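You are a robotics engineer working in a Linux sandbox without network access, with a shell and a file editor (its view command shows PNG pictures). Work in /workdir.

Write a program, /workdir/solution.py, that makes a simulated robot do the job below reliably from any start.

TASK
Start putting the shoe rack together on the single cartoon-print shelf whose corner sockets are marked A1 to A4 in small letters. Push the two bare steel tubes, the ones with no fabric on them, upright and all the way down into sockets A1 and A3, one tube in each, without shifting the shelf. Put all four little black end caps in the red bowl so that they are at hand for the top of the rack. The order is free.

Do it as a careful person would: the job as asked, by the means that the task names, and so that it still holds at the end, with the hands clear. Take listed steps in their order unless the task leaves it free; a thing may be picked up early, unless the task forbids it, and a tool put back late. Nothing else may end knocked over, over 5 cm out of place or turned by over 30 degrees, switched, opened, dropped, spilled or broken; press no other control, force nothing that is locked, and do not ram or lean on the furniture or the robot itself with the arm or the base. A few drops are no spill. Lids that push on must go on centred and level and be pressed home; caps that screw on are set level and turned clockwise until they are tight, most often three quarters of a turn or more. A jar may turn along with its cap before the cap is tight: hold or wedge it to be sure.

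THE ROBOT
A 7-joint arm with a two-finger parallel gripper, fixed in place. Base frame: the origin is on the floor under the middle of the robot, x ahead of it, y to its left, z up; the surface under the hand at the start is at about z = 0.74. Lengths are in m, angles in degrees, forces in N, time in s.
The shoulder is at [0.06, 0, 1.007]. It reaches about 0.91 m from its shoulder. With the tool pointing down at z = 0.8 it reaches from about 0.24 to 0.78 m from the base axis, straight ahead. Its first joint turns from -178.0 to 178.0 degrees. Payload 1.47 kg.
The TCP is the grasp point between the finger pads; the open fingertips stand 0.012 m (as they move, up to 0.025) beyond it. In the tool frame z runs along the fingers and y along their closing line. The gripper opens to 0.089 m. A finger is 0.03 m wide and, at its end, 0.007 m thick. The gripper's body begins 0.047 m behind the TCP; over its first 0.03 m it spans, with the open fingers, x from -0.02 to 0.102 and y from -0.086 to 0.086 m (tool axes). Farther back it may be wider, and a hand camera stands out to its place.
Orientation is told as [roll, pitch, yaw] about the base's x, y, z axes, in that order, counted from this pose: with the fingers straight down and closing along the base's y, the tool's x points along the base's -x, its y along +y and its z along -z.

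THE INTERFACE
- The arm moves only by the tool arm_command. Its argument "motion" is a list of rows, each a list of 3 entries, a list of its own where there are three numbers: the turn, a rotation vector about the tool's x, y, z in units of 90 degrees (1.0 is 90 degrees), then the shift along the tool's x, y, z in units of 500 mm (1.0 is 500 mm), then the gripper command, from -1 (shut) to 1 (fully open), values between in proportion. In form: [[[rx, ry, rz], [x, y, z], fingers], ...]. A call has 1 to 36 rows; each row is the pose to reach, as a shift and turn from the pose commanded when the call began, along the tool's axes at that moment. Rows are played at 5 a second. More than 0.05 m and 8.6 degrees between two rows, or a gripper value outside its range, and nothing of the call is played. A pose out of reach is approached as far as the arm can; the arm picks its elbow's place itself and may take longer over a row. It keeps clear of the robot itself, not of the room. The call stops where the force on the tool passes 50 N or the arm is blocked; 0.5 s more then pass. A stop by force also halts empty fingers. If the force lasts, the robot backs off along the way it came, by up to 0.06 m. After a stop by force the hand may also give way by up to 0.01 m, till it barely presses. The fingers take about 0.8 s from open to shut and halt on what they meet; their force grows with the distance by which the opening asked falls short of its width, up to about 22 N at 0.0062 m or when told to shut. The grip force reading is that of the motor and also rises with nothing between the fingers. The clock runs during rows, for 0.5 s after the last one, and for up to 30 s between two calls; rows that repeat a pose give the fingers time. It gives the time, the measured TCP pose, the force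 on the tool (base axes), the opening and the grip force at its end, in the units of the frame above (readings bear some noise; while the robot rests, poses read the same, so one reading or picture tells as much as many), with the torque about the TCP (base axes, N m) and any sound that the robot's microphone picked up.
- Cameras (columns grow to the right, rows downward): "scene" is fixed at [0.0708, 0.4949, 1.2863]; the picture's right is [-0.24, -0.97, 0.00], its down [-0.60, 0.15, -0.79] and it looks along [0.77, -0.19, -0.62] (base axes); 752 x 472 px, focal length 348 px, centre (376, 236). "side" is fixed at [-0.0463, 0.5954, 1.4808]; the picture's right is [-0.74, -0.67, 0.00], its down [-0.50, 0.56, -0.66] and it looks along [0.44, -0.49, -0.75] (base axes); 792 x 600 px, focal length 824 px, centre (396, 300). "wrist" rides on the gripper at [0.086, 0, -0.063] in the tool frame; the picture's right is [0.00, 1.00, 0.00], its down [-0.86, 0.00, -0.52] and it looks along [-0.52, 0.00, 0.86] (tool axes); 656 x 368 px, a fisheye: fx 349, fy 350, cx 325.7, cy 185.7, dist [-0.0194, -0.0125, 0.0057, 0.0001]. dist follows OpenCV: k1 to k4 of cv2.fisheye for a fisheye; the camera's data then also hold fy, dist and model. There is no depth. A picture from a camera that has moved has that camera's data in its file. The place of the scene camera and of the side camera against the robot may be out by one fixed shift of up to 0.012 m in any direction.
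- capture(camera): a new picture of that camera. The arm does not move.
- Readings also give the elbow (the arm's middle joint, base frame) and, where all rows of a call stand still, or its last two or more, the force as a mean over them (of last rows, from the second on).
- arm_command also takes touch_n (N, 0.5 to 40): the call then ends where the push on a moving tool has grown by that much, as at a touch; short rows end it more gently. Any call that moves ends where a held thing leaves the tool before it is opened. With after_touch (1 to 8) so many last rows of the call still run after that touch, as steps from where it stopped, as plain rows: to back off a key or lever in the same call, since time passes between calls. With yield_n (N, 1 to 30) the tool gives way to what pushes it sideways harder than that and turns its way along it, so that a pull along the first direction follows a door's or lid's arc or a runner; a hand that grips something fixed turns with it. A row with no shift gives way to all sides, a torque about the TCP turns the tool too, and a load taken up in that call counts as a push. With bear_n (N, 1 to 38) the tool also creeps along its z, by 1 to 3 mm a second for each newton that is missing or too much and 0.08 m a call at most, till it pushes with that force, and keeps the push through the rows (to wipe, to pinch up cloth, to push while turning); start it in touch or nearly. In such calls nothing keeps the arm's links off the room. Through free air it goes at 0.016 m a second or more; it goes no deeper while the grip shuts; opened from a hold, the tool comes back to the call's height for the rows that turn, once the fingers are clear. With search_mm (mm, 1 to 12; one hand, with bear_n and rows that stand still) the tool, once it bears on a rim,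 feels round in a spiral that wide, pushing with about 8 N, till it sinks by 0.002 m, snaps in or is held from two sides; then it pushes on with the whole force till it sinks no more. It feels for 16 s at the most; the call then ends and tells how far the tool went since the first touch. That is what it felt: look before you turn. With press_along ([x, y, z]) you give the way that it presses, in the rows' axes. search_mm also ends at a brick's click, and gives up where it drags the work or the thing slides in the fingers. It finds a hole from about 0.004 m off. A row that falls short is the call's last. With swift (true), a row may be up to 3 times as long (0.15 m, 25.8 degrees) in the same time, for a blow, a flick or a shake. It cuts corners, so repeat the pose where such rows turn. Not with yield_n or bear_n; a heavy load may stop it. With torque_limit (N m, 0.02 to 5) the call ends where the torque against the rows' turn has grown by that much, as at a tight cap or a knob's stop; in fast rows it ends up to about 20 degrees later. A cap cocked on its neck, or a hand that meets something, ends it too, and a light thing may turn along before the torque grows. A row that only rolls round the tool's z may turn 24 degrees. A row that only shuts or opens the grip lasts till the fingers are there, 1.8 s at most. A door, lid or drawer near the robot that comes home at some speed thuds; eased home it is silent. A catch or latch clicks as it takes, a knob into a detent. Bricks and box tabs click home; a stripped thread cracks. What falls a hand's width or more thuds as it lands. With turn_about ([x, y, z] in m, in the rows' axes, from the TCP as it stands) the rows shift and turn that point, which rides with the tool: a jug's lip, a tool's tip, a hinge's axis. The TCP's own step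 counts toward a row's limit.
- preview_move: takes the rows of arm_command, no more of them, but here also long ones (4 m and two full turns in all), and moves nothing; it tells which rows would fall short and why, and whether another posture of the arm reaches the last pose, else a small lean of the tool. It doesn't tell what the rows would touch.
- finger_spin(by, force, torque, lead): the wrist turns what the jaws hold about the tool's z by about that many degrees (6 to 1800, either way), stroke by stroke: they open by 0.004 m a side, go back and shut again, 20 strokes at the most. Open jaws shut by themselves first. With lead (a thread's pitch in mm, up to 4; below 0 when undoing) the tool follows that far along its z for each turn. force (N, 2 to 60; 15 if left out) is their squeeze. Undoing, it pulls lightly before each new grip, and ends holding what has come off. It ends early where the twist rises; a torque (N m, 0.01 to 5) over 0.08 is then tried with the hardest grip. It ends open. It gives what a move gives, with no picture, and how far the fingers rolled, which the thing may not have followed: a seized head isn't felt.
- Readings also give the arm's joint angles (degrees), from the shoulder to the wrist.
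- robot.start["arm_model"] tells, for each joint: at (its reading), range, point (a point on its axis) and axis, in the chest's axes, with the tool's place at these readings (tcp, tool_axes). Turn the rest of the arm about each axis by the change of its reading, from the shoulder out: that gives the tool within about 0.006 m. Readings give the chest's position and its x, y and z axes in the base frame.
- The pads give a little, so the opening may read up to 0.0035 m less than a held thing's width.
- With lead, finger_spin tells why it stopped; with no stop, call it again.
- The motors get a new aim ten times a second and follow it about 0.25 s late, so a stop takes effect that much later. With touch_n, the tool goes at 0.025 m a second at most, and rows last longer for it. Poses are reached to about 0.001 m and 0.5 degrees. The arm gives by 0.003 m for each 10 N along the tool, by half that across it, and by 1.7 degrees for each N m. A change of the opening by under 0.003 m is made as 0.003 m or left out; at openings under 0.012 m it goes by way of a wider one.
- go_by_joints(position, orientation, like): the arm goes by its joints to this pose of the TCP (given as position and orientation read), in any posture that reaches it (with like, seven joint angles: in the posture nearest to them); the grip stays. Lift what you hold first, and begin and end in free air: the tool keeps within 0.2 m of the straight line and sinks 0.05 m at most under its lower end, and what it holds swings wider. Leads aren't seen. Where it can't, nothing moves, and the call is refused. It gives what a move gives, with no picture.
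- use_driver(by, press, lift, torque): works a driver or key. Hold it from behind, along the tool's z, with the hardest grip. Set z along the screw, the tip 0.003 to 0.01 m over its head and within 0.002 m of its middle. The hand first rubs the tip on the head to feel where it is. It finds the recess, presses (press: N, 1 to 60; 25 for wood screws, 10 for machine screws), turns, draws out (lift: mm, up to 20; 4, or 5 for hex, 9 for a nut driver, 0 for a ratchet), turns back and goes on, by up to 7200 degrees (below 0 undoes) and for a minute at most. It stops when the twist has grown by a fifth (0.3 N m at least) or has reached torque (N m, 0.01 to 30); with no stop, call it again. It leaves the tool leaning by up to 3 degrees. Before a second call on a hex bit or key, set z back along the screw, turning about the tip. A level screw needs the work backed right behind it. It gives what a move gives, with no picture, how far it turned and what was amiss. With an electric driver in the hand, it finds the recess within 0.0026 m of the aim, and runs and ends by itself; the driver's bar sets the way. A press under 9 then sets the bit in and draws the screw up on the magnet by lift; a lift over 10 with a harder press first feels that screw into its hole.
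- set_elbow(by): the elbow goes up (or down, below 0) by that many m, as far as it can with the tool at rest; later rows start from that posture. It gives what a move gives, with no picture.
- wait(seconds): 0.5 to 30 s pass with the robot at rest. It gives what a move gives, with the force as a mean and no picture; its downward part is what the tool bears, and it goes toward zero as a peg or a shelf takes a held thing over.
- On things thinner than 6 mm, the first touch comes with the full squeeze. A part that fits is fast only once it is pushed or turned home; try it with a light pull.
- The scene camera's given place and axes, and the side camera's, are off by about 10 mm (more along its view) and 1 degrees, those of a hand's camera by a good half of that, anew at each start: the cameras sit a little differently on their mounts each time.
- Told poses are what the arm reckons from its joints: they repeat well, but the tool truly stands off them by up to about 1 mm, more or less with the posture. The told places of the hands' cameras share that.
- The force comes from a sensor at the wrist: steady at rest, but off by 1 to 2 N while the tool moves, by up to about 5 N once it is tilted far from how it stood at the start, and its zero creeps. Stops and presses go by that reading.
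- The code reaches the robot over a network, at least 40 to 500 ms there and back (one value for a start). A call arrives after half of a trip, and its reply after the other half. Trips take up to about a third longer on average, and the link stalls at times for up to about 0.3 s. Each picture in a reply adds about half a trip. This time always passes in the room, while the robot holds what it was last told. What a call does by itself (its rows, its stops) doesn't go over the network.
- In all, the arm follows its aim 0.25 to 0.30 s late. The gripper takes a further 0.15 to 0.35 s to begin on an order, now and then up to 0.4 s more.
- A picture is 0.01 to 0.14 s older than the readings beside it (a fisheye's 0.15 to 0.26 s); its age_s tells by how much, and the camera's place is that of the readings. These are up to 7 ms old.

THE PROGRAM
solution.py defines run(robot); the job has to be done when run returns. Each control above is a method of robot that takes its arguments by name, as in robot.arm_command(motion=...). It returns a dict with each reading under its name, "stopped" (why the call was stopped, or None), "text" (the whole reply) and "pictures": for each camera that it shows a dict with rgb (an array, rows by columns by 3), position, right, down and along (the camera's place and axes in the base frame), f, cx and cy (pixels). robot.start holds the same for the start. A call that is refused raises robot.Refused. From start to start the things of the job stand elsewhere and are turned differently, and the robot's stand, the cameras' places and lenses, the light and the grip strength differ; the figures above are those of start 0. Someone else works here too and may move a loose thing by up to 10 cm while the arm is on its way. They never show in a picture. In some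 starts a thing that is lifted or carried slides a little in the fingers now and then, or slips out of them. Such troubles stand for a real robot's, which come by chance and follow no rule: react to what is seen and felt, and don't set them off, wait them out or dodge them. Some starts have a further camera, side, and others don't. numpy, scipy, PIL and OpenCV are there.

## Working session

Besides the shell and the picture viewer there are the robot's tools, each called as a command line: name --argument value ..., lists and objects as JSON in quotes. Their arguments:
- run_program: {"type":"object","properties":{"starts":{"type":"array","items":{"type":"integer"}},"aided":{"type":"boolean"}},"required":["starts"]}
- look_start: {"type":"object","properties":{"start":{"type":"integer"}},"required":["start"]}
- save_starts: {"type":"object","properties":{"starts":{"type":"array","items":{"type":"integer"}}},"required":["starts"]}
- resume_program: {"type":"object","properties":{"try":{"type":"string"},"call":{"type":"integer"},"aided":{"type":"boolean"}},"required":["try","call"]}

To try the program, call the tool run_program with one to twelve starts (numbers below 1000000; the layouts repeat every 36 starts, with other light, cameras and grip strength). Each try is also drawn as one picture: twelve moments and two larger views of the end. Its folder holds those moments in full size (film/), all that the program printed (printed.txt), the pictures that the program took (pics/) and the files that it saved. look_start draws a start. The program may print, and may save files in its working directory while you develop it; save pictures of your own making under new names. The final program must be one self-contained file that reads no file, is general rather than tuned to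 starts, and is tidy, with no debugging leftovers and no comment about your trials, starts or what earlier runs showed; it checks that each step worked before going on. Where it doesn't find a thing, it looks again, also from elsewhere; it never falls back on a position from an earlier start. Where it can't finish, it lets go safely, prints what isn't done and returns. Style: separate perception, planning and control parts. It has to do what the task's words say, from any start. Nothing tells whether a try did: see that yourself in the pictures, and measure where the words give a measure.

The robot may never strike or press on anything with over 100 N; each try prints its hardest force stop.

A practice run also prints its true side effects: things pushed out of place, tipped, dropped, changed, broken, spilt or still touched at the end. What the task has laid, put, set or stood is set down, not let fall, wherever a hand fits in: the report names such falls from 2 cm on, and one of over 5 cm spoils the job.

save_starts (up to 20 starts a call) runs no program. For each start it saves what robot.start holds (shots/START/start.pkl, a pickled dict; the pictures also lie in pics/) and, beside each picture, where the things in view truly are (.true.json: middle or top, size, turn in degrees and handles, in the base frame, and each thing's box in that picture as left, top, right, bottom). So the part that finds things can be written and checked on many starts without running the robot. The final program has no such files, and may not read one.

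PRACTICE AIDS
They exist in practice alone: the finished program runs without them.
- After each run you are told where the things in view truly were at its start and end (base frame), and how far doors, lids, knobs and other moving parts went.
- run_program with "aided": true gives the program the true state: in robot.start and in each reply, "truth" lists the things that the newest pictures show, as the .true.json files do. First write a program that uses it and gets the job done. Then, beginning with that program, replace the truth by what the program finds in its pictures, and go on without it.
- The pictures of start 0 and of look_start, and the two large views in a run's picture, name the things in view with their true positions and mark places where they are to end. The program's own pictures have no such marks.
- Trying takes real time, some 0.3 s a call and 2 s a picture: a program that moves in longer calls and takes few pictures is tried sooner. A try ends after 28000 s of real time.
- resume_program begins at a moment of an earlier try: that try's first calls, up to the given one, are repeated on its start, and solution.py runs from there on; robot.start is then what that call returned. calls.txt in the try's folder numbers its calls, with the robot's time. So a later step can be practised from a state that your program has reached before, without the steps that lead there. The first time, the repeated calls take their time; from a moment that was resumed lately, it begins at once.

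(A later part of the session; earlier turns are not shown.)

run_program --starts '[1024,1025,1026,1027,1028,1029,1030,1031,1032,1033,1034,1035]'

```text
start 1024: the program ran to its end; ended at 462 s after 310 calls; force stops 0; side effects: none; picture: runs/061_start1024/film.png
truly, at the start (base frame, m): short steel tube middle [0.567, 0.32, 0.745], turned -63.0 degrees; socket marked A1 top [0.67, 0.034, 0.76], turned 5.0 degrees; short steel tube middle [0.433, 0.224, 0.745], turned -158.0 degrees; socket marked A3 top [0.633, 0.456, 0.76], turned 5.0 degrees; end cap middle [0.502, 0.379, 0.748], turned 137.0 degrees; plastic bowl middle [0.512, -0.015, 0.764], turned 30.0 degrees; end cap middle [0.482, 0.284, 0.748], turned 172.0 degrees; end cap middle [0.597, 0.463, 0.748], turned -87.0 degrees; end cap middle [0.463, 0.482, 0.748], turned -104.0 degrees
truly, at the end (base frame, m): short steel tube middle [0.669, 0.033, 0.842], turned 13.0 degrees; socket marked A1 top [0.669, 0.033, 0.76], turned 5.0 degrees; short steel tube middle [0.631, 0.454, 0.842], turned 89.0 degrees; socket marked A3 top [0.631, 0.454, 0.76], turned 5.0 degrees; end cap middle [0.498, -0.029, 0.752], turned 47.0 degrees; plastic bowl middle [0.512, -0.015, 0.764], turned 30.0 degrees; end cap middle [0.527, -0.03, 0.752], turned 132.0 degrees; end cap middle [0.527, -0.002, 0.752], turned -147.0 degrees; end cap middle [0.498, -0.001, 0.752], turned -154.0 degrees; A-marked shoe rack shelf middle [0.764, 0.254, 0.759], turned 5.0 degrees; B-marked shoe rack shelf middle [0.936, -0.115, 0.835], turned -82.0 degrees; C-marked shoe rack shelf middle [0.934, -0.1, 0.797], turned -82.0 degrees; D-marked shoe rack shelf middle [0.936, -0.115, 0.759], turned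 -82.0 degrees
Done: the tubes stand in A1 and A3 and the caps are in the bowl.

start 1025: the program ran to its end; ended at 568 s after 372 calls; force stops 0; side effects: none; picture: runs/061_start1025/film.png
truly, at the start (base frame, m): short steel tube middle [0.385, 0.064, 0.745], turned 50.0 degrees; socket marked A1 top [0.67, 0.034, 0.76], turned 5.0 degrees; short steel tube middle [0.396, 0.213, 0.745], turned 23.0 degrees; socket marked A3 top [0.633, 0.456, 0.76], turned 5.0 degrees; end cap middle [0.445, 0.281, 0.748], turned 179.0 degrees; plastic bowl middle [0.469, -0.104, 0.764], turned 157.0 degrees; end cap middle [0.405, 0.301, 0.748], turned 118.0 degrees; end cap middle [0.451, 0.339, 0.748], turned -166.0 degrees; end cap middle [0.356, 0.408, 0.748], turned 109.0 degrees
truly, at the end (base frame, m): short steel tube middle [0.668, 0.036, 0.842], turned 138.0 degrees; socket marked A1 top [0.668, 0.036, 0.76], turned 5.0 degrees; short steel tube middle [0.633, 0.457, 0.842], turned 95.0 degrees; socket marked A3 top [0.633, 0.457, 0.76], turned 5.0 degrees; end cap middle [0.485, -0.119, 0.752], turned 109.0 degrees; plastic bowl middle [0.469, -0.104, 0.764], turned 157.0 degrees; end cap middle [0.456, -0.12, 0.752], turned 58.0 degrees; end cap middle [0.484, -0.091, 0.752], turned 135.0 degrees; end cap middle [0.455, -0.091, 0.752], turned 39.0 degrees; A-marked shoe rack shelf middle [0.764, 0.256, 0.759], turned 5.0 degrees; B-marked shoe rack shelf middle [0.936, -0.115, 0.835], turned -82.0 degrees; C-marked shoe rack shelf middle [0.934, -0.1, 0.797], turned -82.0 degrees; empty fabric panel middle [0.75, -0.408, 0.744], its own corners [[0.645, -0.32, 0.74], [0.616, -0.43, 0.741], [0.855, -0.49, 0.74], [0.884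, -0.381, 0.74]], 100% lying open; D-marked shoe rack shelf middle [0.936, -0.115, 0.759], turned -82.0 degrees
Looking again, as the move was stopped: stopped in row 4: the held thing left the tool; the commanded pose is now the measured one.
Done: the tubes stand in A1 and A3 and the caps are in the bowl.

start 1026: the program ran to its end; ended at 464 s after 321 calls; force stops 0; side effects: none; picture: runs/061_start1026/film.png
truly, at the start (base frame, m): short steel tube middle [0.509, 0.244, 0.745], turned -95.0 degrees; socket marked A1 top [0.62, -0.016, 0.76], turned 5.0 degrees; short steel tube middle [0.367, 0.062, 0.745], turned 8.0 degrees; socket marked A3 top [0.583, 0.406, 0.76], turned 5.0 degrees; end cap middle [0.398, 0.385, 0.748], turned -107.0 degrees; plastic bowl middle [0.42, -0.05, 0.764], turned -90.0 degrees; end cap middle [0.268, 0.374, 0.748], turned -20.0 degrees; end cap middle [0.471, 0.489, 0.748], turned 83.0 degrees; end cap middle [0.306, 0.437, 0.748], turned -35.0 degrees
truly, at the end (base frame, m): short steel tube middle [0.619, -0.015, 0.842], turned 124.0 degrees; socket marked A1 top [0.619, -0.015, 0.76], turned 5.0 degrees; short steel tube middle [0.583, 0.406, 0.842], turned 119.0 degrees; socket marked A3 top [0.583, 0.406, 0.76], turned 5.0 degrees; end cap middle [0.404, -0.035, 0.752], turned -117.0 degrees; plastic bowl middle [0.42, -0.05, 0.764], turned -90.0 degrees; end cap middle [0.434, -0.036, 0.752], turned -90.0 degrees; end cap middle [0.434, -0.064, 0.752], turned 23.0 degrees; end cap middle [0.405, -0.064, 0.752], turned -105.0 degrees; A-marked shoe rack shelf middle [0.715, 0.205, 0.759], turned 5.0 degrees; B-marked shoe rack shelf middle [0.886, -0.165, 0.835], turned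 -82.0 degrees; C-marked shoe rack shelf middle [0.884, -0.15, 0.797], turned -82.0 degrees
Done: the tubes stand in A1 and A3 and the caps are in the bowl.

start 1027: the program ran to its end; ended at 685 s after 437 calls; force stops 0; side effects: none; picture: runs/061_start1027/film.png
truly, at the start (base frame, m): short steel tube middle [0.362, 0.253, 0.745], turned 120.0 degrees; socket marked A1 top [0.62, 0.034, 0.76], turned 5.0 degrees; short steel tube middle [0.327, 0.1, 0.745], turned 1.0 degrees; socket marked A3 top [0.583, 0.456, 0.76], turned 5.0 degrees; end cap middle [0.499, 0.403, 0.748], turned 86.0 degrees; plastic bowl middle [0.455, -0.034, 0.764], turned 136.0 degrees; end cap middle [0.404, 0.378, 0.748], turned 24.0 degrees; end cap middle [0.432, 0.46, 0.748], turned -58.0 degrees; end cap middle [0.277, 0.419, 0.748], turned 146.0 degrees
truly, at the end (base frame, m): short steel tube middle [0.618, 0.035, 0.842], turned 154.0 degrees; socket marked A1 top [0.618, 0.035, 0.76], turned 5.0 degrees; short steel tube middle [0.581, 0.456, 0.842], turned -51.0 degrees; socket marked A3 top [0.582, 0.456, 0.76], turned 5.0 degrees; end cap middle [0.471, -0.048, 0.752], turned 16.0 degrees; plastic bowl middle [0.455, -0.034, 0.764], turned 136.0 degrees; end cap middle [0.442, -0.047, 0.752], turned -31.0 degrees; end cap middle [0.469, -0.019, 0.752], turned -108.0 degrees; end cap middle [0.44, -0.019, 0.752], turned -40.0 degrees; B-marked shoe rack shelf middle [0.886, -0.115, 0.835], turned -82.0 degrees; C-marked shoe rack shelf middle [0.884, -0.1, 0.797], turned -82.0 degrees; empty fabric panel middle [0.7, -0.408, 0.744], its own corners [[0.595, -0.32, 0.74], [0.566, -0.43, 0.741], [0.805, -0.49, 0.74], [0.834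, -0.381, 0.74]], 100% lying open; D-marked shoe rack shelf middle [0.886, -0.115, 0.759], turned -82.0 degrees; A-marked shoe rack shelf middle [0.714, 0.255, 0.759], turned 5.0 degrees
Looking again, as the cap has moved.
Looking again, as the move was stopped: the held thing left the tool; the commanded pose is now the measured one.
Done: the tubes stand in A1 and A3 and the caps are in the bowl.

start 1028: the program ran to its end; ended at 535 s after 315 calls; force stops 0; side effects: none; picture: runs/061_start1028/film.png
truly, at the start (base frame, m): short steel tube middle [0.428, 0.059, 0.745], turned -133.0 degrees; socket marked A1 top [0.62, 0.034, 0.76], turned 5.0 degrees; short steel tube middle [0.289, 0.018, 0.745], turned -97.0 degrees; socket marked A3 top [0.583, 0.456, 0.76], turned 5.0 degrees; end cap middle [0.459, 0.292, 0.748], turned 172.0 degrees; plastic bowl middle [0.45, -0.098, 0.764], turned 85.0 degrees; end cap middle [0.397, 0.342, 0.748], turned -38.0 degrees; end cap middle [0.52, 0.38, 0.748], turned -112.0 degrees; end cap middle [0.412, 0.453, 0.748], turned 45.0 degrees; A-marked shoe rack shelf middle [0.715, 0.255, 0.759], turned 5.0 degrees
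truly, at the end (base frame, m): short steel tube middle [0.617, 0.036, 0.842], turned -42.0 degrees; socket marked A1 top [0.617, 0.036, 0.76], turned 5.0 degrees; short steel tube middle [0.582, 0.457, 0.842], turned -67.0 degrees; socket marked A3 top [0.583, 0.457, 0.76], turned 5.0 degrees; end cap middle [0.435, -0.084, 0.752], turned -178.0 degrees; plastic bowl middle [0.45, -0.098, 0.764], turned 85.0 degrees; end cap middle [0.464, -0.084, 0.752], turned -98.0 degrees; end cap middle [0.433, -0.113, 0.752], turned -163.0 degrees; end cap middle [0.464, -0.112, 0.752], turned -25.0 degrees; B-marked shoe rack shelf middle [0.886, -0.115, 0.835], turned -82.0 degrees; C-marked shoe rack shelf middle [0.884, -0.1, 0.797], turned -82.0 degrees; A-marked shoe rack shelf middle [0.714, 0.256, 0.759], turned 5.0 degrees; D-marked shoe rack shelf middle [0.886, -0.115, 0.759], turned -82.0 degrees; empty fabric panel middle [0.7, -0.408, 0.744], its own corners [[0.595, -0.32, 0.74], [0.566, -0.43, 0.741], [0.805, -0.49, 0.74], [0.834, -0.381, 0.74]], 100% lying open
Done: the tubes stand in A1 and A3 and the caps are in the bowl.

start 1029: the program ran to its end; ended at 482 s after 302 calls; force stops 0; side effects: none; picture: runs/061_start1029/film.png
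truly, at the start (base frame, m): short steel tube middle [0.417, 0.281, 0.745], turned -63.0 degrees; socket marked A1 top [0.57, 0.034, 0.76], turned 5.0 degrees; short steel tube middle [0.345, 0.156, 0.745], turned 2.0 degrees; socket marked A3 top [0.533, 0.456, 0.76], turned 5.0 degrees; end cap middle [0.3, 0.35, 0.748], turned 138.0 degrees; plastic bowl middle [0.337, -0.002, 0.764], turned 65.0 degrees; end cap middle [0.244, 0.305, 0.748], turned -166.0 degrees; end cap middle [0.375, 0.391, 0.748], turned 18.0 degrees; end cap middle [0.222, 0.438, 0.748], turned -112.0 degrees
truly, at the end (base frame, m): short steel tube middle [0.569, 0.034, 0.842], turned -135.0 degrees; socket marked A1 top [0.569, 0.034, 0.76], turned 5.0 degrees; short steel tube middle [0.533, 0.456, 0.842], turned -69.0 degrees; socket marked A3 top [0.533, 0.455, 0.76], turned 5.0 degrees; end cap middle [0.322, 0.012, 0.752], turned 88.0 degrees; plastic bowl middle [0.337, -0.002, 0.764], turned 65.0 degrees; end cap middle [0.323, -0.017, 0.752], turned 174.0 degrees; end cap middle [0.351, -0.017, 0.752], turned -51.0 degrees; end cap middle [0.35, 0.012, 0.752], turned 178.0 degrees; A-marked shoe rack shelf middle [0.665, 0.254, 0.759], turned 5.0 degrees
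Done: the tubes stand in A1 and A3 and the caps are in the bowl.

start 1030: the program ran to its end; ended at 464 s after 314 calls; force stops 0; side effects: none; picture: runs/061_start1030/film.png
truly, at the start (base frame, m): short steel tube middle [0.466, 0.136, 0.745], turned 17.0 degrees; socket marked A1 top [0.62, -0.016, 0.76], turned 5.0 degrees; short steel tube middle [0.309, 0.231, 0.745], turned 87.0 degrees; socket marked A3 top [0.583, 0.406, 0.76], turned 5.0 degrees; end cap middle [0.522, 0.283, 0.748], turned -17.0 degrees; plastic bowl middle [0.448, -0.046, 0.764], turned 71.0 degrees; end cap middle [0.346, 0.249, 0.748], turned -6.0 degrees; end cap middle [0.429, 0.386, 0.748], turned 168.0 degrees; end cap middle [0.34, 0.366, 0.748], turned 56.0 degrees; side panel tube middle [0.562, 0.627, 0.745], turned -85.0 degrees; side panel tube middle [0.581, 0.653, 0.746], turned -89.0 degrees
truly, at the end (base frame, m): short steel tube middle [0.62, -0.017, 0.842], turned -145.0 degrees; socket marked A1 top [0.62, -0.016, 0.76], turned 5.0 degrees; short steel tube middle [0.582, 0.405, 0.842], turned 114.0 degrees; socket marked A3 top [0.582, 0.405, 0.76], turned 5.0 degrees; end cap middle [0.462, -0.032, 0.752], turned -57.0 degrees; plastic bowl middle [0.448, -0.046, 0.764], turned 71.0 degrees; end cap middle [0.434, -0.032, 0.752], turned -86.0 degrees; end cap middle [0.466, -0.061, 0.752], turned 118.0 degrees; end cap middle [0.433, -0.06, 0.752], turned -3.0 degrees; A-marked shoe rack shelf middle [0.715, 0.204, 0.759], turned 5.0 degrees; C-marked shoe rack shelf middle [0.884, -0.15, 0.797], turned -82.0 degrees; B-marked shoe rack shelf middle [0.886, -0.165, 0.835], turned -82.0 degrees; D-marked shoe rack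 shelf middle [0.886, -0.165, 0.759], turned -82.0 degrees
Done: the tubes stand in A1 and A3 and the caps are in the bowl.

start 1031: the program ran to its end; ended at 574 s after 378 calls; force stops 0; side effects: none; picture: runs/061_start1031/film.png
truly, at the start (base frame, m): short steel tube middle [0.411, 0.428, 0.745], turned 174.0 degrees; socket marked A1 top [0.57, 0.084, 0.76], turned 5.0 degrees; short steel tube middle [0.228, 0.321, 0.745], turned 96.0 degrees; socket marked A3 top [0.533, 0.506, 0.76], turned 5.0 degrees; end cap middle [0.381, 0.379, 0.748], turned -23.0 degrees; plastic bowl middle [0.415, 0.105, 0.764], turned -124.0 degrees; end cap middle [0.318, 0.354, 0.748], turned -106.0 degrees; end cap middle [0.386, 0.571, 0.748], turned -19.0 degrees; end cap middle [0.24, 0.443, 0.748], turned 39.0 degrees; A-marked shoe rack shelf middle [0.665, 0.305, 0.759], turned 5.0 degrees
truly, at the end (base frame, m): short steel tube middle [0.571, 0.083, 0.842], turned 134.0 degrees; socket marked A1 top [0.571, 0.083, 0.76], turned 5.0 degrees; short steel tube middle [0.532, 0.505, 0.842], turned 172.0 degrees; socket marked A3 top [0.532, 0.505, 0.76], turned 5.0 degrees; end cap middle [0.4, 0.12, 0.752], turned -13.0 degrees; plastic bowl middle [0.416, 0.105, 0.764], turned -124.0 degrees; end cap middle [0.429, 0.119, 0.752], turned -152.0 degrees; end cap middle [0.401, 0.09, 0.752], turned -69.0 degrees; end cap middle [0.432, 0.092, 0.752], turned -12.0 degrees; A-marked shoe rack shelf middle [0.665, 0.304, 0.759], turned 5.0 degrees
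Looking again, as the cap has moved.
Done: the tubes stand in A1 and A3 and the caps are in the bowl.

start 1032: the program ran to its end; ended at 438 s after 309 calls; force stops 0; side effects: none; picture: runs/061_start1032/film.png
truly, at the start (base frame, m): short steel tube middle [0.309, 0.158, 0.745], turned 96.0 degrees; socket marked A1 top [0.62, -0.016, 0.76], turned 5.0 degrees; short steel tube middle [0.527, 0.092, 0.745], turned -89.0 degrees; socket marked A3 top [0.583, 0.406, 0.76], turned 5.0 degrees; end cap middle [0.434, 0.213, 0.748], turned -174.0 degrees; plastic bowl middle [0.437, -0.027, 0.764], turned -93.0 degrees; end cap middle [0.353, 0.263, 0.748], turned 127.0 degrees; end cap middle [0.387, 0.346, 0.748], turned 171.0 degrees; end cap middle [0.309, 0.323, 0.748], turned 27.0 degrees
truly, at the end (base frame, m): short steel tube middle [0.619, -0.016, 0.842], turned 172.0 degrees; socket marked A1 top [0.619, -0.016, 0.76], turned 5.0 degrees; short steel tube middle [0.581, 0.405, 0.842], turned -40.0 degrees; socket marked A3 top [0.581, 0.405, 0.76], turned 5.0 degrees; end cap middle [0.423, -0.013, 0.752], turned 176.0 degrees; plastic bowl middle [0.437, -0.027, 0.764], turned -93.0 degrees; end cap middle [0.452, -0.012, 0.752], turned 87.0 degrees; end cap middle [0.452, -0.04, 0.752], turned 121.0 degrees; end cap middle [0.423, -0.041, 0.752], turned -23.0 degrees; A-marked shoe rack shelf middle [0.713, 0.205, 0.759], turned 5.0 degrees; B-marked shoe rack shelf middle [0.886, -0.165, 0.835], turned -82.0 degrees; C-marked shoe rack shelf middle [0.884, -0.15, 0.797], turned -82.0 degrees; D-marked shoe rack shelf middle [0.886, -0.165, 0.759], turned -82.0 degrees
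Done: the tubes stand in A1 and A3 and the caps are in the bowl.

start 1033: the program ran to its end; ended at 473 s after 309 calls; force stops 0; side effects: none; picture: runs/061_start1033/film.png
truly, at the start (base frame, m): short steel tube middle [0.327, 0.179, 0.745], turned 85.0 degrees; socket marked A1 top [0.67, 0.034, 0.76], turned 5.0 degrees; short steel tube middle [0.523, 0.167, 0.745], turned -171.0 degrees; socket marked A3 top [0.633, 0.456, 0.76], turned 5.0 degrees; end cap middle [0.571, 0.338, 0.748], turned -144.0 degrees; plastic bowl middle [0.482, -0.022, 0.764], turned 31.0 degrees; end cap middle [0.462, 0.363, 0.748], turned -130.0 degrees; end cap middle [0.554, 0.454, 0.748], turned -94.0 degrees; end cap middle [0.429, 0.488, 0.748], turned 162.0 degrees
truly, at the end (base frame, m): short steel tube middle [0.669, 0.033, 0.842], turned -1.0 degrees; socket marked A1 top [0.67, 0.033, 0.76], turned 5.0 degrees; short steel tube middle [0.633, 0.455, 0.842], turned 112.0 degrees; socket marked A3 top [0.633, 0.455, 0.76], turned 5.0 degrees; end cap middle [0.497, -0.036, 0.752], turned 127.0 degrees; plastic bowl middle [0.482, -0.022, 0.764], turned 31.0 degrees; end cap middle [0.468, -0.036, 0.752], turned 180.0 degrees; end cap middle [0.497, -0.009, 0.752], turned -144.0 degrees; end cap middle [0.468, -0.009, 0.752], turned 106.0 degrees; B-marked shoe rack shelf middle [0.936, -0.115, 0.835], turned -82.0 degrees; A-marked shoe rack shelf middle [0.765, 0.254, 0.759], turned 5.0 degrees; C-marked shoe rack shelf middle [0.934, -0.1, 0.797], turned -82.0 degrees; empty fabric panel middle [0.75, -0.408, 0.744], its own corners [[0.645, -0.32, 0.74], [0.616, -0.43, 0.741], [0.855, -0.49, 0.74], [0.884, -0.381,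 0.74]], 100% lying open; D-marked shoe rack shelf middle [0.936, -0.115, 0.759], turned -82.0 degrees
Done: the tubes stand in A1 and A3 and the caps are in the bowl.

start 1034: the program ran to its end; ended at 555 s after 314 calls; force stops 0; side effects: none; picture: runs/061_start1034/film.png
truly, at the start (base frame, m): short steel tube middle [0.281, 0.266, 0.745], turned -77.0 degrees; socket marked A1 top [0.62, 0.034, 0.76], turned 5.0 degrees; short steel tube middle [0.508, 0.151, 0.745], turned -87.0 degrees; socket marked A3 top [0.583, 0.456, 0.76], turned 5.0 degrees; end cap middle [0.447, 0.274, 0.748], turned -28.0 degrees; plastic bowl middle [0.46, -0.069, 0.764], turned 61.0 degrees; end cap middle [0.401, 0.338, 0.748], turned -173.0 degrees; end cap middle [0.427, 0.386, 0.748], turned 125.0 degrees; end cap middle [0.342, 0.458, 0.748], turned -107.0 degrees
truly, at the end (base frame, m): short steel tube middle [0.62, 0.033, 0.842], turned -75.0 degrees; socket marked A1 top [0.62, 0.033, 0.76], turned 5.0 degrees; short steel tube middle [0.582, 0.454, 0.842], turned 58.0 degrees; socket marked A3 top [0.582, 0.454, 0.76], turned 5.0 degrees; end cap middle [0.446, -0.055, 0.752], turned -49.0 degrees; plastic bowl middle [0.46, -0.069, 0.764], turned 61.0 degrees; end cap middle [0.475, -0.055, 0.752], turned 137.0 degrees; end cap middle [0.446, -0.082, 0.752], turned 75.0 degrees; end cap middle [0.475, -0.083, 0.752], turned -177.0 degrees; A-marked shoe rack shelf middle [0.715, 0.254, 0.759], turned 5.0 degrees; B-marked shoe rack shelf middle [0.886, -0.115, 0.835], turned -82.0 degrees; C-marked shoe rack shelf middle [0.884, -0.1, 0.797], turned -82.0 degrees; D-marked shoe rack shelf middle [0.886, -0.115, 0.759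], turned -82.0 degrees
Done: the tubes stand in A1 and A3 and the caps are in the bowl.

start 1035: the program ran to its end; ended at 434 s after 310 calls; force stops 0; side effects: none; picture: runs/061_start1035/film.png
truly, at the start (base frame, m): short steel tube middle [0.487, 0.076, 0.745], turned 95.0 degrees; socket marked A1 top [0.57, -0.016, 0.76], turned 5.0 degrees; short steel tube middle [0.38, 0.227, 0.745], turned -98.0 degrees; socket marked A3 top [0.533, 0.406, 0.76], turned 5.0 degrees; end cap middle [0.483, 0.345, 0.748], turned 176.0 degrees; plastic bowl middle [0.359, -0.084, 0.764], turned -61.0 degrees; end cap middle [0.336, 0.294, 0.748], turned 83.0 degrees; end cap middle [0.372, 0.449, 0.748], turned 3.0 degrees; end cap middle [0.298, 0.443, 0.748], turned -140.0 degrees; A-marked shoe rack shelf middle [0.665, 0.205, 0.759], turned 5.0 degrees; side panel tube middle [0.512, 0.627, 0.745], turned -85.0 degrees; side panel tube middle [0.531, 0.653, 0.746], turned -89.0 degrees
truly, at the end (base frame, m): short steel tube middle [0.569, -0.015, 0.842], turned -69.0 degrees; socket marked A1 top [0.57, -0.016, 0.76], turned 5.0 degrees; short steel tube middle [0.533, 0.406, 0.842], turned -24.0 degrees; socket marked A3 top [0.533, 0.406, 0.76], turned 5.0 degrees; end cap middle [0.373, -0.068, 0.752], turned 126.0 degrees; plastic bowl middle [0.359, -0.084, 0.764], turned -61.0 degrees; end cap middle [0.344, -0.069, 0.752], turned 12.0 degrees; end cap middle [0.373, -0.097, 0.752], turned -67.0 degrees; end cap middle [0.344, -0.097, 0.752], turned 150.0 degrees; empty fabric panel middle [0.65, -0.458, 0.744], its own corners [[0.545, -0.37, 0.74], [0.516, -0.48, 0.741], [0.755, -0.54, 0.74], [0.784, -0.431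, 0.74]], 100% lying open
Done: the tubes stand in A1 and A3 and the caps are in the bowl.
```

View /workdir/runs/061_start1027/film.png

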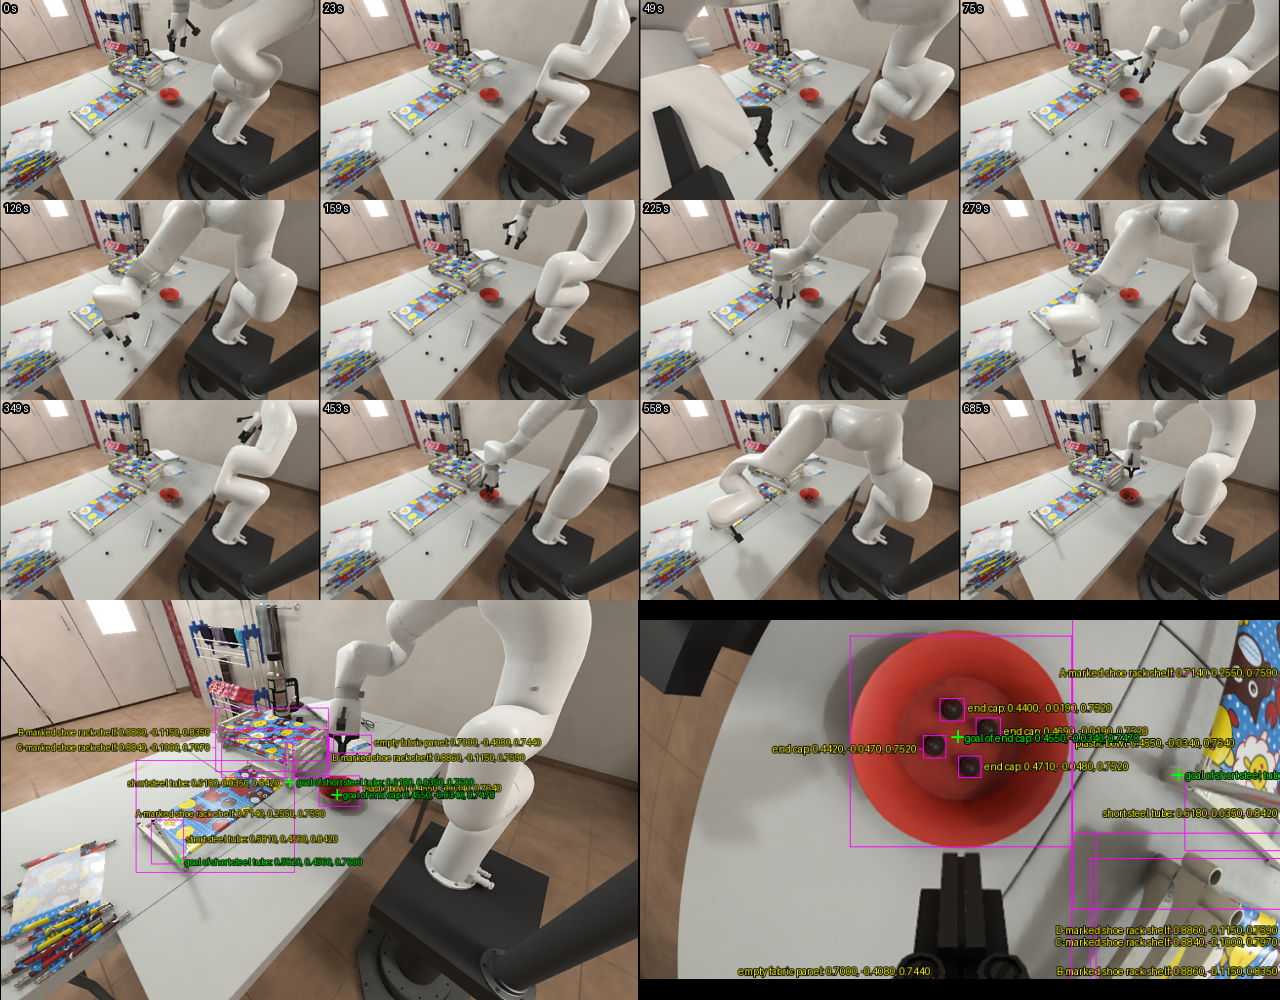

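run_program --starts '[1044,1045,1046,1047,1048,1049,1050,1051,1052,1053,1054,1055]'

```text
start 1044: the program ran to its end; ended at 437 s after 318 calls; force stops 0; side effects: none; picture: runs/062_start1044/film.png
truly, at the start (base frame, m): short steel tube middle [0.336, 0.148, 0.745], turned -157.0 degrees; socket marked A1 top [0.57, -0.016, 0.76], turned 5.0 degrees; short steel tube middle [0.373, 0.059, 0.745], turned -5.0 degrees; socket marked A3 top [0.533, 0.406, 0.76], turned 5.0 degrees; end cap middle [0.421, 0.264, 0.748], turned 146.0 degrees; plastic bowl middle [0.362, -0.077, 0.764], turned 125.0 degrees; end cap middle [0.277, 0.295, 0.748], turned 1.0 degrees; end cap middle [0.429, 0.378, 0.748], turned -48.0 degrees; end cap middle [0.333, 0.447, 0.748], turned -48.0 degrees; A-marked shoe rack shelf middle [0.665, 0.205, 0.759], turned 5.0 degrees
truly, at the end (base frame, m): short steel tube middle [0.568, -0.017, 0.842], turned -37.0 degrees; socket marked A1 top [0.568, -0.017, 0.76], turned 5.0 degrees; short steel tube middle [0.531, 0.404, 0.842], turned 163.0 degrees; socket marked A3 top [0.531, 0.404, 0.76], turned 5.0 degrees; end cap middle [0.446, -0.137, 0.752], turned 86.0 degrees; plastic bowl middle [0.431, -0.124, 0.764], turned 124.0 degrees; end cap middle [0.417, -0.139, 0.752], turned -68.0 degrees; end cap middle [0.446, -0.11, 0.752], turned -118.0 degrees; end cap middle [0.417, -0.109, 0.752], turned -117.0 degrees; empty fabric panel middle [0.65, -0.458, 0.744], its own corners [[0.545, -0.37, 0.74], [0.516, -0.48, 0.741], [0.755, -0.54, 0.74], [0.784, -0.431, 0.74]], 100% lying open; B-marked shoe rack shelf middle [0.836, -0.165, 0.835], turned -82.0 degrees; C-marked shoe rack shelf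 middle [0.834, -0.15, 0.797], turned -82.0 degrees; D-marked shoe rack shelf middle [0.836, -0.165, 0.759], turned -82.0 degrees
Done: the tubes stand in A1 and A3 and the caps are in the bowl.

start 1045: the program ran to its end; ended at 782 s after 485 calls; force stops 0; side effects: none; picture: runs/062_start1045/film.png
truly, at the start (base frame, m): short steel tube middle [0.375, 0.34, 0.745], turned 54.0 degrees; socket marked A1 top [0.626, 0.392, 0.76], turned 50.0 degrees; short steel tube middle [0.346, 0.174, 0.745], turned 132.0 degrees; socket marked A3 top [0.302, 0.664, 0.76], turned 50.0 degrees; end cap middle [0.262, 0.471, 0.748], turned 133.0 degrees; plastic bowl middle [0.63, 0.194, 0.764], turned -180.0 degrees; end cap middle [0.234, 0.36, 0.748], turned -106.0 degrees; end cap middle [0.315, 0.569, 0.748], turned 113.0 degrees; end cap middle [0.216, 0.488, 0.748], turned -48.0 degrees
truly, at the end (base frame, m): short steel tube middle [0.626, 0.391, 0.842], turned -127.0 degrees; socket marked A1 top [0.626, 0.391, 0.76], turned 50.0 degrees; short steel tube middle [0.301, 0.662, 0.842], turned 161.0 degrees; socket marked A3 top [0.301, 0.662, 0.76], turned 50.0 degrees; end cap middle [0.619, 0.181, 0.752], turned 84.0 degrees; plastic bowl middle [0.63, 0.195, 0.764], turned -180.0 degrees; end cap middle [0.646, 0.181, 0.752], turned 135.0 degrees; end cap middle [0.619, 0.208, 0.75], turned -146.0 degrees; end cap middle [0.644, 0.208, 0.752], turned 147.0 degrees; B-marked shoe rack shelf middle [0.92, 0.475, 0.835], turned -37.0 degrees; C-marked shoe rack shelf middle [0.908, 0.484, 0.797], turned -37.0 degrees; D-marked shoe rack shelf middle [0.92, 0.475, 0.759], turned -37.0 degrees; A-marked shoe rack shelf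 middle [0.537, 0.614, 0.759], turned 50.0 degrees; empty fabric panel middle [0.996, 0.136, 0.744], its own corners [[0.859, 0.124, 0.74], [0.917, 0.025, 0.741], [1.128, 0.152, 0.74], [1.071, 0.25, 0.74]], 100% lying open
Looking again, as the move was stopped: the held thing left the tool; the commanded pose is now the measured one.
Looking again, as no cap shows at its place.
Looking again, as the move was stopped: the held thing left the tool; the commanded pose is now the measured one.
Done: the tubes stand in A1 and A3 and the caps are in the bowl.

start 1046: the program ran to its end; ended at 662 s after 366 calls; force stops 0; side effects: none; picture: runs/062_start1046/film.png
truly, at the start (base frame, m): short steel tube middle [0.348, 0.421, 0.745], turned 89.0 degrees; socket marked A1 top [0.57, 0.034, 0.76], turned 5.0 degrees; short steel tube middle [0.242, 0.225, 0.745], turned -82.0 degrees; socket marked A3 top [0.533, 0.456, 0.76], turned 5.0 degrees; end cap middle [0.394, 0.277, 0.748], turned 86.0 degrees; plastic bowl middle [0.385, -0.061, 0.764], turned 0.0 degrees; end cap middle [0.36, 0.231, 0.748], turned 30.0 degrees; end cap middle [0.409, 0.375, 0.748], turned 145.0 degrees; end cap middle [0.237, 0.372, 0.748], turned 151.0 degrees; A-marked shoe rack shelf middle [0.665, 0.255, 0.759], turned 5.0 degrees
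truly, at the end (base frame, m): short steel tube middle [0.57, 0.036, 0.842], turned -68.0 degrees; socket marked A1 top [0.57, 0.036, 0.76], turned 5.0 degrees; short steel tube middle [0.534, 0.458, 0.842], turned 119.0 degrees; socket marked A3 top [0.534, 0.458, 0.76], turned 5.0 degrees; end cap middle [0.398, -0.047, 0.752], turned 36.0 degrees; plastic bowl middle [0.385, -0.061, 0.764], turned 0.0 degrees; end cap middle [0.37, -0.047, 0.752], turned 12.0 degrees; end cap middle [0.37, -0.075, 0.752], turned 95.0 degrees; end cap middle [0.4, -0.075, 0.752], turned 82.0 degrees; A-marked shoe rack shelf middle [0.665, 0.257, 0.759], turned 5.0 degrees; B-marked shoe rack shelf middle [0.836, -0.115, 0.835], turned -82.0 degrees; C-marked shoe rack shelf middle [0.834, -0.1, 0.797], turned -82.0 degrees; D-marked shoe rack shelf middle [0.836, -0.115, 0.759], turned -82.0 degrees
Looking again, as the cap has moved.
Done: the tubes stand in A1 and A3 and the caps are in the bowl.

start 1047: the program ran to its end; ended at 553 s after 310 calls; force stops 0; side effects: none; picture: runs/062_start1047/film.png
truly, at the start (base frame, m): short steel tube middle [0.35, 0.382, 0.745], turned 90.0 degrees; socket marked A1 top [0.57, 0.034, 0.76], turned 5.0 degrees; short steel tube middle [0.278, 0.307, 0.745], turned 81.0 degrees; socket marked A3 top [0.533, 0.456, 0.76], turned 5.0 degrees; end cap middle [0.443, 0.379, 0.748], turned -128.0 degrees; plastic bowl middle [0.423, -0.015, 0.764], turned 79.0 degrees; end cap middle [0.319, 0.38, 0.748], turned 128.0 degrees; end cap middle [0.45, 0.522, 0.748], turned 46.0 degrees; end cap middle [0.317, 0.491, 0.748], turned -104.0 degrees
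truly, at the end (base frame, m): short steel tube middle [0.569, 0.035, 0.842], turned 112.0 degrees; socket marked A1 top [0.569, 0.035, 0.76], turned 5.0 degrees; short steel tube middle [0.533, 0.456, 0.842], turned -172.0 degrees; socket marked A3 top [0.533, 0.457, 0.76], turned 5.0 degrees; end cap middle [0.407, -0.002, 0.752], turned -168.0 degrees; plastic bowl middle [0.423, -0.015, 0.764], turned 79.0 degrees; end cap middle [0.436, -0.002, 0.752], turned 38.0 degrees; end cap middle [0.438, -0.029, 0.752], turned -14.0 degrees; end cap middle [0.408, -0.03, 0.752], turned -164.0 degrees; A-marked shoe rack shelf middle [0.665, 0.255, 0.759], turned 5.0 degrees; B-marked shoe rack shelf middle [0.836, -0.115, 0.835], turned -82.0 degrees; C-marked shoe rack shelf middle [0.834, -0.1, 0.797], turned -82.0 degrees; D-marked shoe rack shelf middle [0.836, -0.115, 0.759], turned -82.0 degrees
Done: the tubes stand in A1 and A3 and the caps are in the bowl.

start 1048: the program ran to its end; ended at 466 s after 304 calls; force stops 0; side effects: none; picture: runs/062_start1048/film.png
truly, at the start (base frame, m): short steel tube middle [0.327, 0.421, 0.745], turned 88.0 degrees; socket marked A1 top [0.62, 0.084, 0.76], turned 5.0 degrees; short steel tube middle [0.29, 0.396, 0.745], turned -85.0 degrees; socket marked A3 top [0.583, 0.506, 0.76], turned 5.0 degrees; end cap middle [0.469, 0.371, 0.748], turned -124.0 degrees; plastic bowl middle [0.425, 0.145, 0.764], turned -175.0 degrees; end cap middle [0.407, 0.361, 0.748], turned -102.0 degrees; end cap middle [0.545, 0.524, 0.748], turned -175.0 degrees; end cap middle [0.394, 0.476, 0.748], turned 36.0 degrees; A-marked shoe rack shelf middle [0.715, 0.305, 0.759], turned 5.0 degrees
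truly, at the end (base frame, m): short steel tube middle [0.62, 0.084, 0.842], turned 121.0 degrees; socket marked A1 top [0.62, 0.084, 0.76], turned 5.0 degrees; short steel tube middle [0.582, 0.506, 0.842], turned -17.0 degrees; socket marked A3 top [0.583, 0.506, 0.76], turned 5.0 degrees; end cap middle [0.439, 0.159, 0.752], turned -144.0 degrees; plastic bowl middle [0.425, 0.145, 0.764], turned -175.0 degrees; end cap middle [0.41, 0.159, 0.752], turned -142.0 degrees; end cap middle [0.439, 0.132, 0.752], turned 115.0 degrees; end cap middle [0.408, 0.131, 0.752], turned 5.0 degrees; A-marked shoe rack shelf middle [0.715, 0.305, 0.759], turned 5.0 degrees
Done: the tubes stand in A1 and A3 and the caps are in the bowl.

start 1049: the program ran to its end; ended at 522 s after 358 calls; force stops 0; side effects: none; picture: runs/062_start1049/film.png
truly, at the start (base frame, m): short steel tube middle [0.49, 0.371, 0.745], turned 135.0 degrees; socket marked A1 top [0.697, 0.321, 0.76], turned 50.0 degrees; short steel tube middle [0.436, 0.214, 0.745], turned 72.0 degrees; socket marked A3 top [0.373, 0.593, 0.76], turned 50.0 degrees; end cap middle [0.356, 0.384, 0.748], turned -95.0 degrees; plastic bowl middle [0.594, 0.161, 0.764], turned 101.0 degrees; end cap middle [0.172, 0.349, 0.748], turned -125.0 degrees; end cap middle [0.254, 0.528, 0.748], turned 40.0 degrees; end cap middle [0.163, 0.492, 0.748], turned -19.0 degrees; side panel tube middle [0.201, 0.735, 0.745], turned -40.0 degrees; side panel tube middle [0.196, 0.766, 0.746], turned -44.0 degrees; side panel tube middle [0.199, 0.8, 0.746], turned -51.0 degrees; side panel tube middle [0.229, 0.792, 0.747], turned -51.0 degrees; side panel tube middle [0.248, 0.808, 0.747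], turned -62.0 degrees
truly, at the end (base frame, m): short steel tube middle [0.697, 0.32, 0.842], turned -126.0 degrees; socket marked A1 top [0.697, 0.32, 0.76], turned 50.0 degrees; short steel tube middle [0.372, 0.591, 0.842], turned -131.0 degrees; socket marked A3 top [0.372, 0.591, 0.76], turned 50.0 degrees; end cap middle [0.579, 0.175, 0.752], turned -145.0 degrees; plastic bowl middle [0.594, 0.161, 0.764], turned 101.0 degrees; end cap middle [0.608, 0.175, 0.752], turned -175.0 degrees; end cap middle [0.579, 0.147, 0.752], turned -38.0 degrees; end cap middle [0.608, 0.148, 0.752], turned -80.0 degrees; A-marked shoe rack shelf middle [0.608, 0.543, 0.759], turned 50.0 degrees; B-marked shoe rack shelf middle [0.991, 0.404, 0.835], turned -37.0 degrees; C-marked shoe rack shelf middle [0.979, 0.413, 0.797], turned -37.0 degrees
Looking again, as the cap has moved.
Done: the tubes stand in A1 and A3 and the caps are in the bowl.

start 1050: the program ran to its end; ended at 494 s after 311 calls; force stops 0; side effects: none; picture: runs/062_start1050/film.png
truly, at the start (base frame, m): short steel tube middle [0.521, 0.453, 0.745], turned -77.0 degrees; socket marked A1 top [0.62, 0.084, 0.76], turned 5.0 degrees; short steel tube middle [0.378, 0.314, 0.745], turned 76.0 degrees; socket marked A3 top [0.583, 0.506, 0.76], turned 5.0 degrees; end cap middle [0.466, 0.413, 0.748], turned -101.0 degrees; plastic bowl middle [0.417, 0.085, 0.764], turned -26.0 degrees; end cap middle [0.32, 0.389, 0.748], turned 31.0 degrees; end cap middle [0.465, 0.564, 0.748], turned 112.0 degrees; end cap middle [0.335, 0.537, 0.748], turned -126.0 degrees
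truly, at the end (base frame, m): short steel tube middle [0.619, 0.085, 0.842], turned 104.0 degrees; socket marked A1 top [0.619, 0.085, 0.76], turned 5.0 degrees; short steel tube middle [0.583, 0.506, 0.842], turned 112.0 degrees; socket marked A3 top [0.583, 0.506, 0.76], turned 5.0 degrees; end cap middle [0.431, 0.098, 0.752], turned -131.0 degrees; plastic bowl middle [0.417, 0.085, 0.764], turned -26.0 degrees; end cap middle [0.402, 0.099, 0.752], turned -9.0 degrees; end cap middle [0.43, 0.07, 0.752], turned 72.0 degrees; end cap middle [0.401, 0.07, 0.752], turned -177.0 degrees; A-marked shoe rack shelf middle [0.714, 0.305, 0.759], turned 5.0 degrees
Done: the tubes stand in A1 and A3 and the caps are in the bowl.

start 1051: the program ran to its end; ended at 540 s after 376 calls; force stops 0; side effects: none; picture: runs/062_start1051/film.png
truly, at the start (base frame, m): short steel tube middle [0.561, 0.38, 0.745], turned -92.0 degrees; socket marked A1 top [0.67, 0.034, 0.76], turned 5.0 degrees; short steel tube middle [0.416, 0.191, 0.745], turned 103.0 degrees; socket marked A3 top [0.633, 0.456, 0.76], turned 5.0 degrees; end cap middle [0.463, 0.383, 0.748], turned -42.0 degrees; plastic bowl middle [0.524, 0.027, 0.764], turned 3.0 degrees; end cap middle [0.424, 0.303, 0.748], turned -168.0 degrees; end cap middle [0.446, 0.475, 0.748], turned 31.0 degrees; end cap middle [0.384, 0.448, 0.748], turned -173.0 degrees
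truly, at the end (base frame, m): short steel tube middle [0.67, 0.034, 0.842], turned -70.0 degrees; socket marked A1 top [0.67, 0.034, 0.76], turned 5.0 degrees; short steel tube middle [0.633, 0.455, 0.842], turned 39.0 degrees; socket marked A3 top [0.633, 0.455, 0.76], turned 5.0 degrees; end cap middle [0.538, 0.015, 0.752], turned -81.0 degrees; plastic bowl middle [0.524, 0.027, 0.764], turned 3.0 degrees; end cap middle [0.51, 0.013, 0.752], turned 152.0 degrees; end cap middle [0.538, 0.041, 0.752], turned -46.0 degrees; end cap middle [0.509, 0.042, 0.752], turned 137.0 degrees; A-marked shoe rack shelf middle [0.765, 0.255, 0.759], turned 5.0 degrees; B-marked shoe rack shelf middle [0.936, -0.115, 0.835], turned -82.0 degrees; C-marked shoe rack shelf middle [0.934, -0.1, 0.797], turned -82.0 degrees; D-marked shoe rack shelf middle [0.936, -0.115, 0.759], turned -82.0 degrees
Looking again, as the cap has moved.
Done: the tubes stand in A1 and A3 and the caps are in the bowl.

start 1052: the program ran to its end; ended at 422 s after 310 calls; force stops 0; side effects: none; picture: runs/062_start1052/film.png
truly, at the start (base frame, m): short steel tube middle [0.482, 0.312, 0.745], turned -160.0 degrees; socket marked A1 top [0.62, 0.084, 0.76], turned 5.0 degrees; short steel tube middle [0.327, 0.217, 0.745], turned 8.0 degrees; socket marked A3 top [0.583, 0.506, 0.76], turned 5.0 degrees; end cap middle [0.407, 0.391, 0.748], turned 147.0 degrees; plastic bowl middle [0.454, -0.048, 0.764], turned 168.0 degrees; end cap middle [0.323, 0.279, 0.748], turned -66.0 degrees; end cap middle [0.415, 0.485, 0.748], turned 176.0 degrees; end cap middle [0.356, 0.462, 0.748], turned -102.0 degrees
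truly, at the end (base frame, m): short steel tube middle [0.621, 0.084, 0.842], turned 157.0 degrees; socket marked A1 top [0.621, 0.084, 0.76], turned 5.0 degrees; short steel tube middle [0.585, 0.506, 0.842], turned -111.0 degrees; socket marked A3 top [0.585, 0.506, 0.76], turned 5.0 degrees; end cap middle [0.442, -0.062, 0.752], turned 86.0 degrees; plastic bowl middle [0.454, -0.048, 0.764], turned 168.0 degrees; end cap middle [0.469, -0.062, 0.752], turned -126.0 degrees; end cap middle [0.44, -0.034, 0.752], turned 116.0 degrees; end cap middle [0.469, -0.034, 0.752], turned -163.0 degrees; empty fabric panel middle [0.7, -0.358, 0.744], its own corners [[0.595, -0.27, 0.74], [0.566, -0.38, 0.741], [0.805, -0.44, 0.74], [0.834, -0.331, 0.74]], 100% lying open; B-marked shoe rack shelf middle [0.886, -0.065, 0.835], turned -82.0 degrees; C-marked shoe rack shelf middle [0.884, -0.05, 0.797], turned -82.0 degrees; D-marked shoe rack shelf middle [0.886, -0.065, 0.759], turned -82.0 degrees
Done: the tubes stand in A1 and A3 and the caps are in the bowl.

start 1053: the program ran to its end; ended at 612 s after 367 calls; force stops 0; side effects: none; picture: runs/062_start1053/film.png
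truly, at the start (base frame, m): short steel tube middle [0.498, 0.292, 0.745], turned -115.0 degrees; socket marked A1 top [0.62, 0.034, 0.76], turned 5.0 degrees; short steel tube middle [0.339, 0.154, 0.745], turned 175.0 degrees; socket marked A3 top [0.583, 0.456, 0.76], turned 5.0 degrees; end cap middle [0.413, 0.337, 0.748], turned 71.0 degrees; plastic bowl middle [0.513, -0.093, 0.764], turned -119.0 degrees; end cap middle [0.306, 0.317, 0.748], turned 179.0 degrees; end cap middle [0.431, 0.418, 0.748], turned -101.0 degrees; end cap middle [0.327, 0.406, 0.748], turned -68.0 degrees
truly, at the end (base frame, m): short steel tube middle [0.619, 0.034, 0.842], turned 42.0 degrees; socket marked A1 top [0.619, 0.034, 0.76], turned 5.0 degrees; short steel tube middle [0.583, 0.455, 0.842], turned -72.0 degrees; socket marked A3 top [0.583, 0.455, 0.76], turned 5.0 degrees; end cap middle [0.498, -0.106, 0.752], turned -2.0 degrees; plastic bowl middle [0.513, -0.093, 0.764], turned -119.0 degrees; end cap middle [0.527, -0.107, 0.752], turned 78.0 degrees; end cap middle [0.528, -0.079, 0.752], turned -161.0 degrees; end cap middle [0.499, -0.078, 0.752], turned -138.0 degrees; B-marked shoe rack shelf middle [0.886, -0.115, 0.835], turned -82.0 degrees; C-marked shoe rack shelf middle [0.884, -0.1, 0.797], turned -82.0 degrees; D-marked shoe rack shelf middle [0.886, -0.115, 0.759], turned -82.0 degrees; A-marked shoe rack shelf middle [0.715, 0.254, 0.759], turned 5.0 degrees; empty fabric panel middle [0.7, -0.408, 0.744], its own corners [[0.595, -0.32, 0.74], [0.566, -0.43, 0.741], [0.805, -0.49, 0.74], [0.834, -0.381, 0.74]], 100% lying open
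Looking again, as the cap has moved.
Done: the tubes stand in A1 and A3 and the caps are in the bowl.

start 1054: the program ran to its end; ended at 636 s after 373 calls; force stops 0; side effects: none; picture: runs/062_start1054/film.png
truly, at the start (base frame, m): short steel tube middle [0.29, 0.165, 0.745], turned -87.0 degrees; socket marked A1 top [0.62, 0.034, 0.76], turned 5.0 degrees; short steel tube middle [0.405, 0.158, 0.745], turned -31.0 degrees; socket marked A3 top [0.583, 0.456, 0.76], turned 5.0 degrees; end cap middle [0.444, 0.284, 0.748], turned 64.0 degrees; plastic bowl middle [0.398, -0.064, 0.764], turned -67.0 degrees; end cap middle [0.296, 0.333, 0.748], turned -119.0 degrees; end cap middle [0.383, 0.411, 0.748], turned 142.0 degrees; end cap middle [0.308, 0.409, 0.748], turned -154.0 degrees; A-marked shoe rack shelf middle [0.715, 0.255, 0.759], turned 5.0 degrees
truly, at the end (base frame, m): short steel tube middle [0.62, 0.035, 0.842], turned 12.0 degrees; socket marked A1 top [0.62, 0.035, 0.76], turned 5.0 degrees; short steel tube middle [0.583, 0.456, 0.842], turned -66.0 degrees; socket marked A3 top [0.583, 0.456, 0.76], turned 5.0 degrees; end cap middle [0.382, -0.051, 0.752], turned 54.0 degrees; plastic bowl middle [0.398, -0.064, 0.764], turned -67.0 degrees; end cap middle [0.411, -0.05, 0.752], turned -106.0 degrees; end cap middle [0.381, -0.079, 0.752], turned 82.0 degrees; end cap middle [0.411, -0.079, 0.752], turned 136.0 degrees; empty fabric panel middle [0.7, -0.408, 0.744], its own corners [[0.595, -0.32, 0.74], [0.566, -0.43, 0.741], [0.805, -0.49, 0.74], [0.834, -0.381, 0.74]], 100% lying open
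Looking again, as the fingers shut to 0.0000 m.
Done: the tubes stand in A1 and A3 and the caps are in the bowl.

start 1055: the program ran to its end; ended at 499 s after 318 calls; force stops 0; side effects: none; picture: runs/062_start1055/film.png
truly, at the start (base frame, m): short steel tube middle [0.394, 0.269, 0.745], turned -171.0 degrees; socket marked A1 top [0.62, 0.084, 0.76], turned 5.0 degrees; short steel tube middle [0.289, 0.314, 0.745], turned -94.0 degrees; socket marked A3 top [0.583, 0.506, 0.76], turned 5.0 degrees; end cap middle [0.409, 0.367, 0.748], turned 27.0 degrees; plastic bowl middle [0.442, 0.048, 0.764], turned 92.0 degrees; end cap middle [0.355, 0.383, 0.748], turned 127.0 degrees; end cap middle [0.398, 0.435, 0.748], turned -62.0 degrees; end cap middle [0.3, 0.538, 0.748], turned -121.0 degrees; A-marked shoe rack shelf middle [0.715, 0.305, 0.759], turned 5.0 degrees
truly, at the end (base frame, m): short steel tube middle [0.62, 0.084, 0.842], turned 3.0 degrees; socket marked A1 top [0.62, 0.084, 0.76], turned 5.0 degrees; short steel tube middle [0.583, 0.505, 0.842], turned -119.0 degrees; socket marked A3 top [0.583, 0.505, 0.76], turned 5.0 degrees; end cap middle [0.428, 0.062, 0.752], turned 27.0 degrees; plastic bowl middle [0.442, 0.048, 0.764], turned 92.0 degrees; end cap middle [0.459, 0.063, 0.752], turned 88.0 degrees; end cap middle [0.427, 0.032, 0.752], turned -102.0 degrees; end cap middle [0.456, 0.034, 0.752], turned 178.0 degrees; A-marked shoe rack shelf middle [0.715, 0.305, 0.759], turned 5.0 degrees; B-marked shoe rack shelf middle [0.886, -0.065, 0.835], turned -82.0 degrees; C-marked shoe rack shelf middle [0.884, -0.05, 0.797], turned -82.0 degrees; D-marked shoe rack shelf middle [0.886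, -0.065, 0.759], turned -82.0 degrees
Done: the tubes stand in A1 and A3 and the caps are in the bowl.
```

```bash
cd /workdir && cmp solution.py final_v8.py && echo same && python3 -m py_compile solution.py && echo compiles && wc -l solution.py && grep -n "open(\|imwrite\|np.load\|pickle\|truth" solution.py; grep -n "^def run" solution.py
```

```text
same
compiles
1602 solution.py
1601:def run(robot):
```

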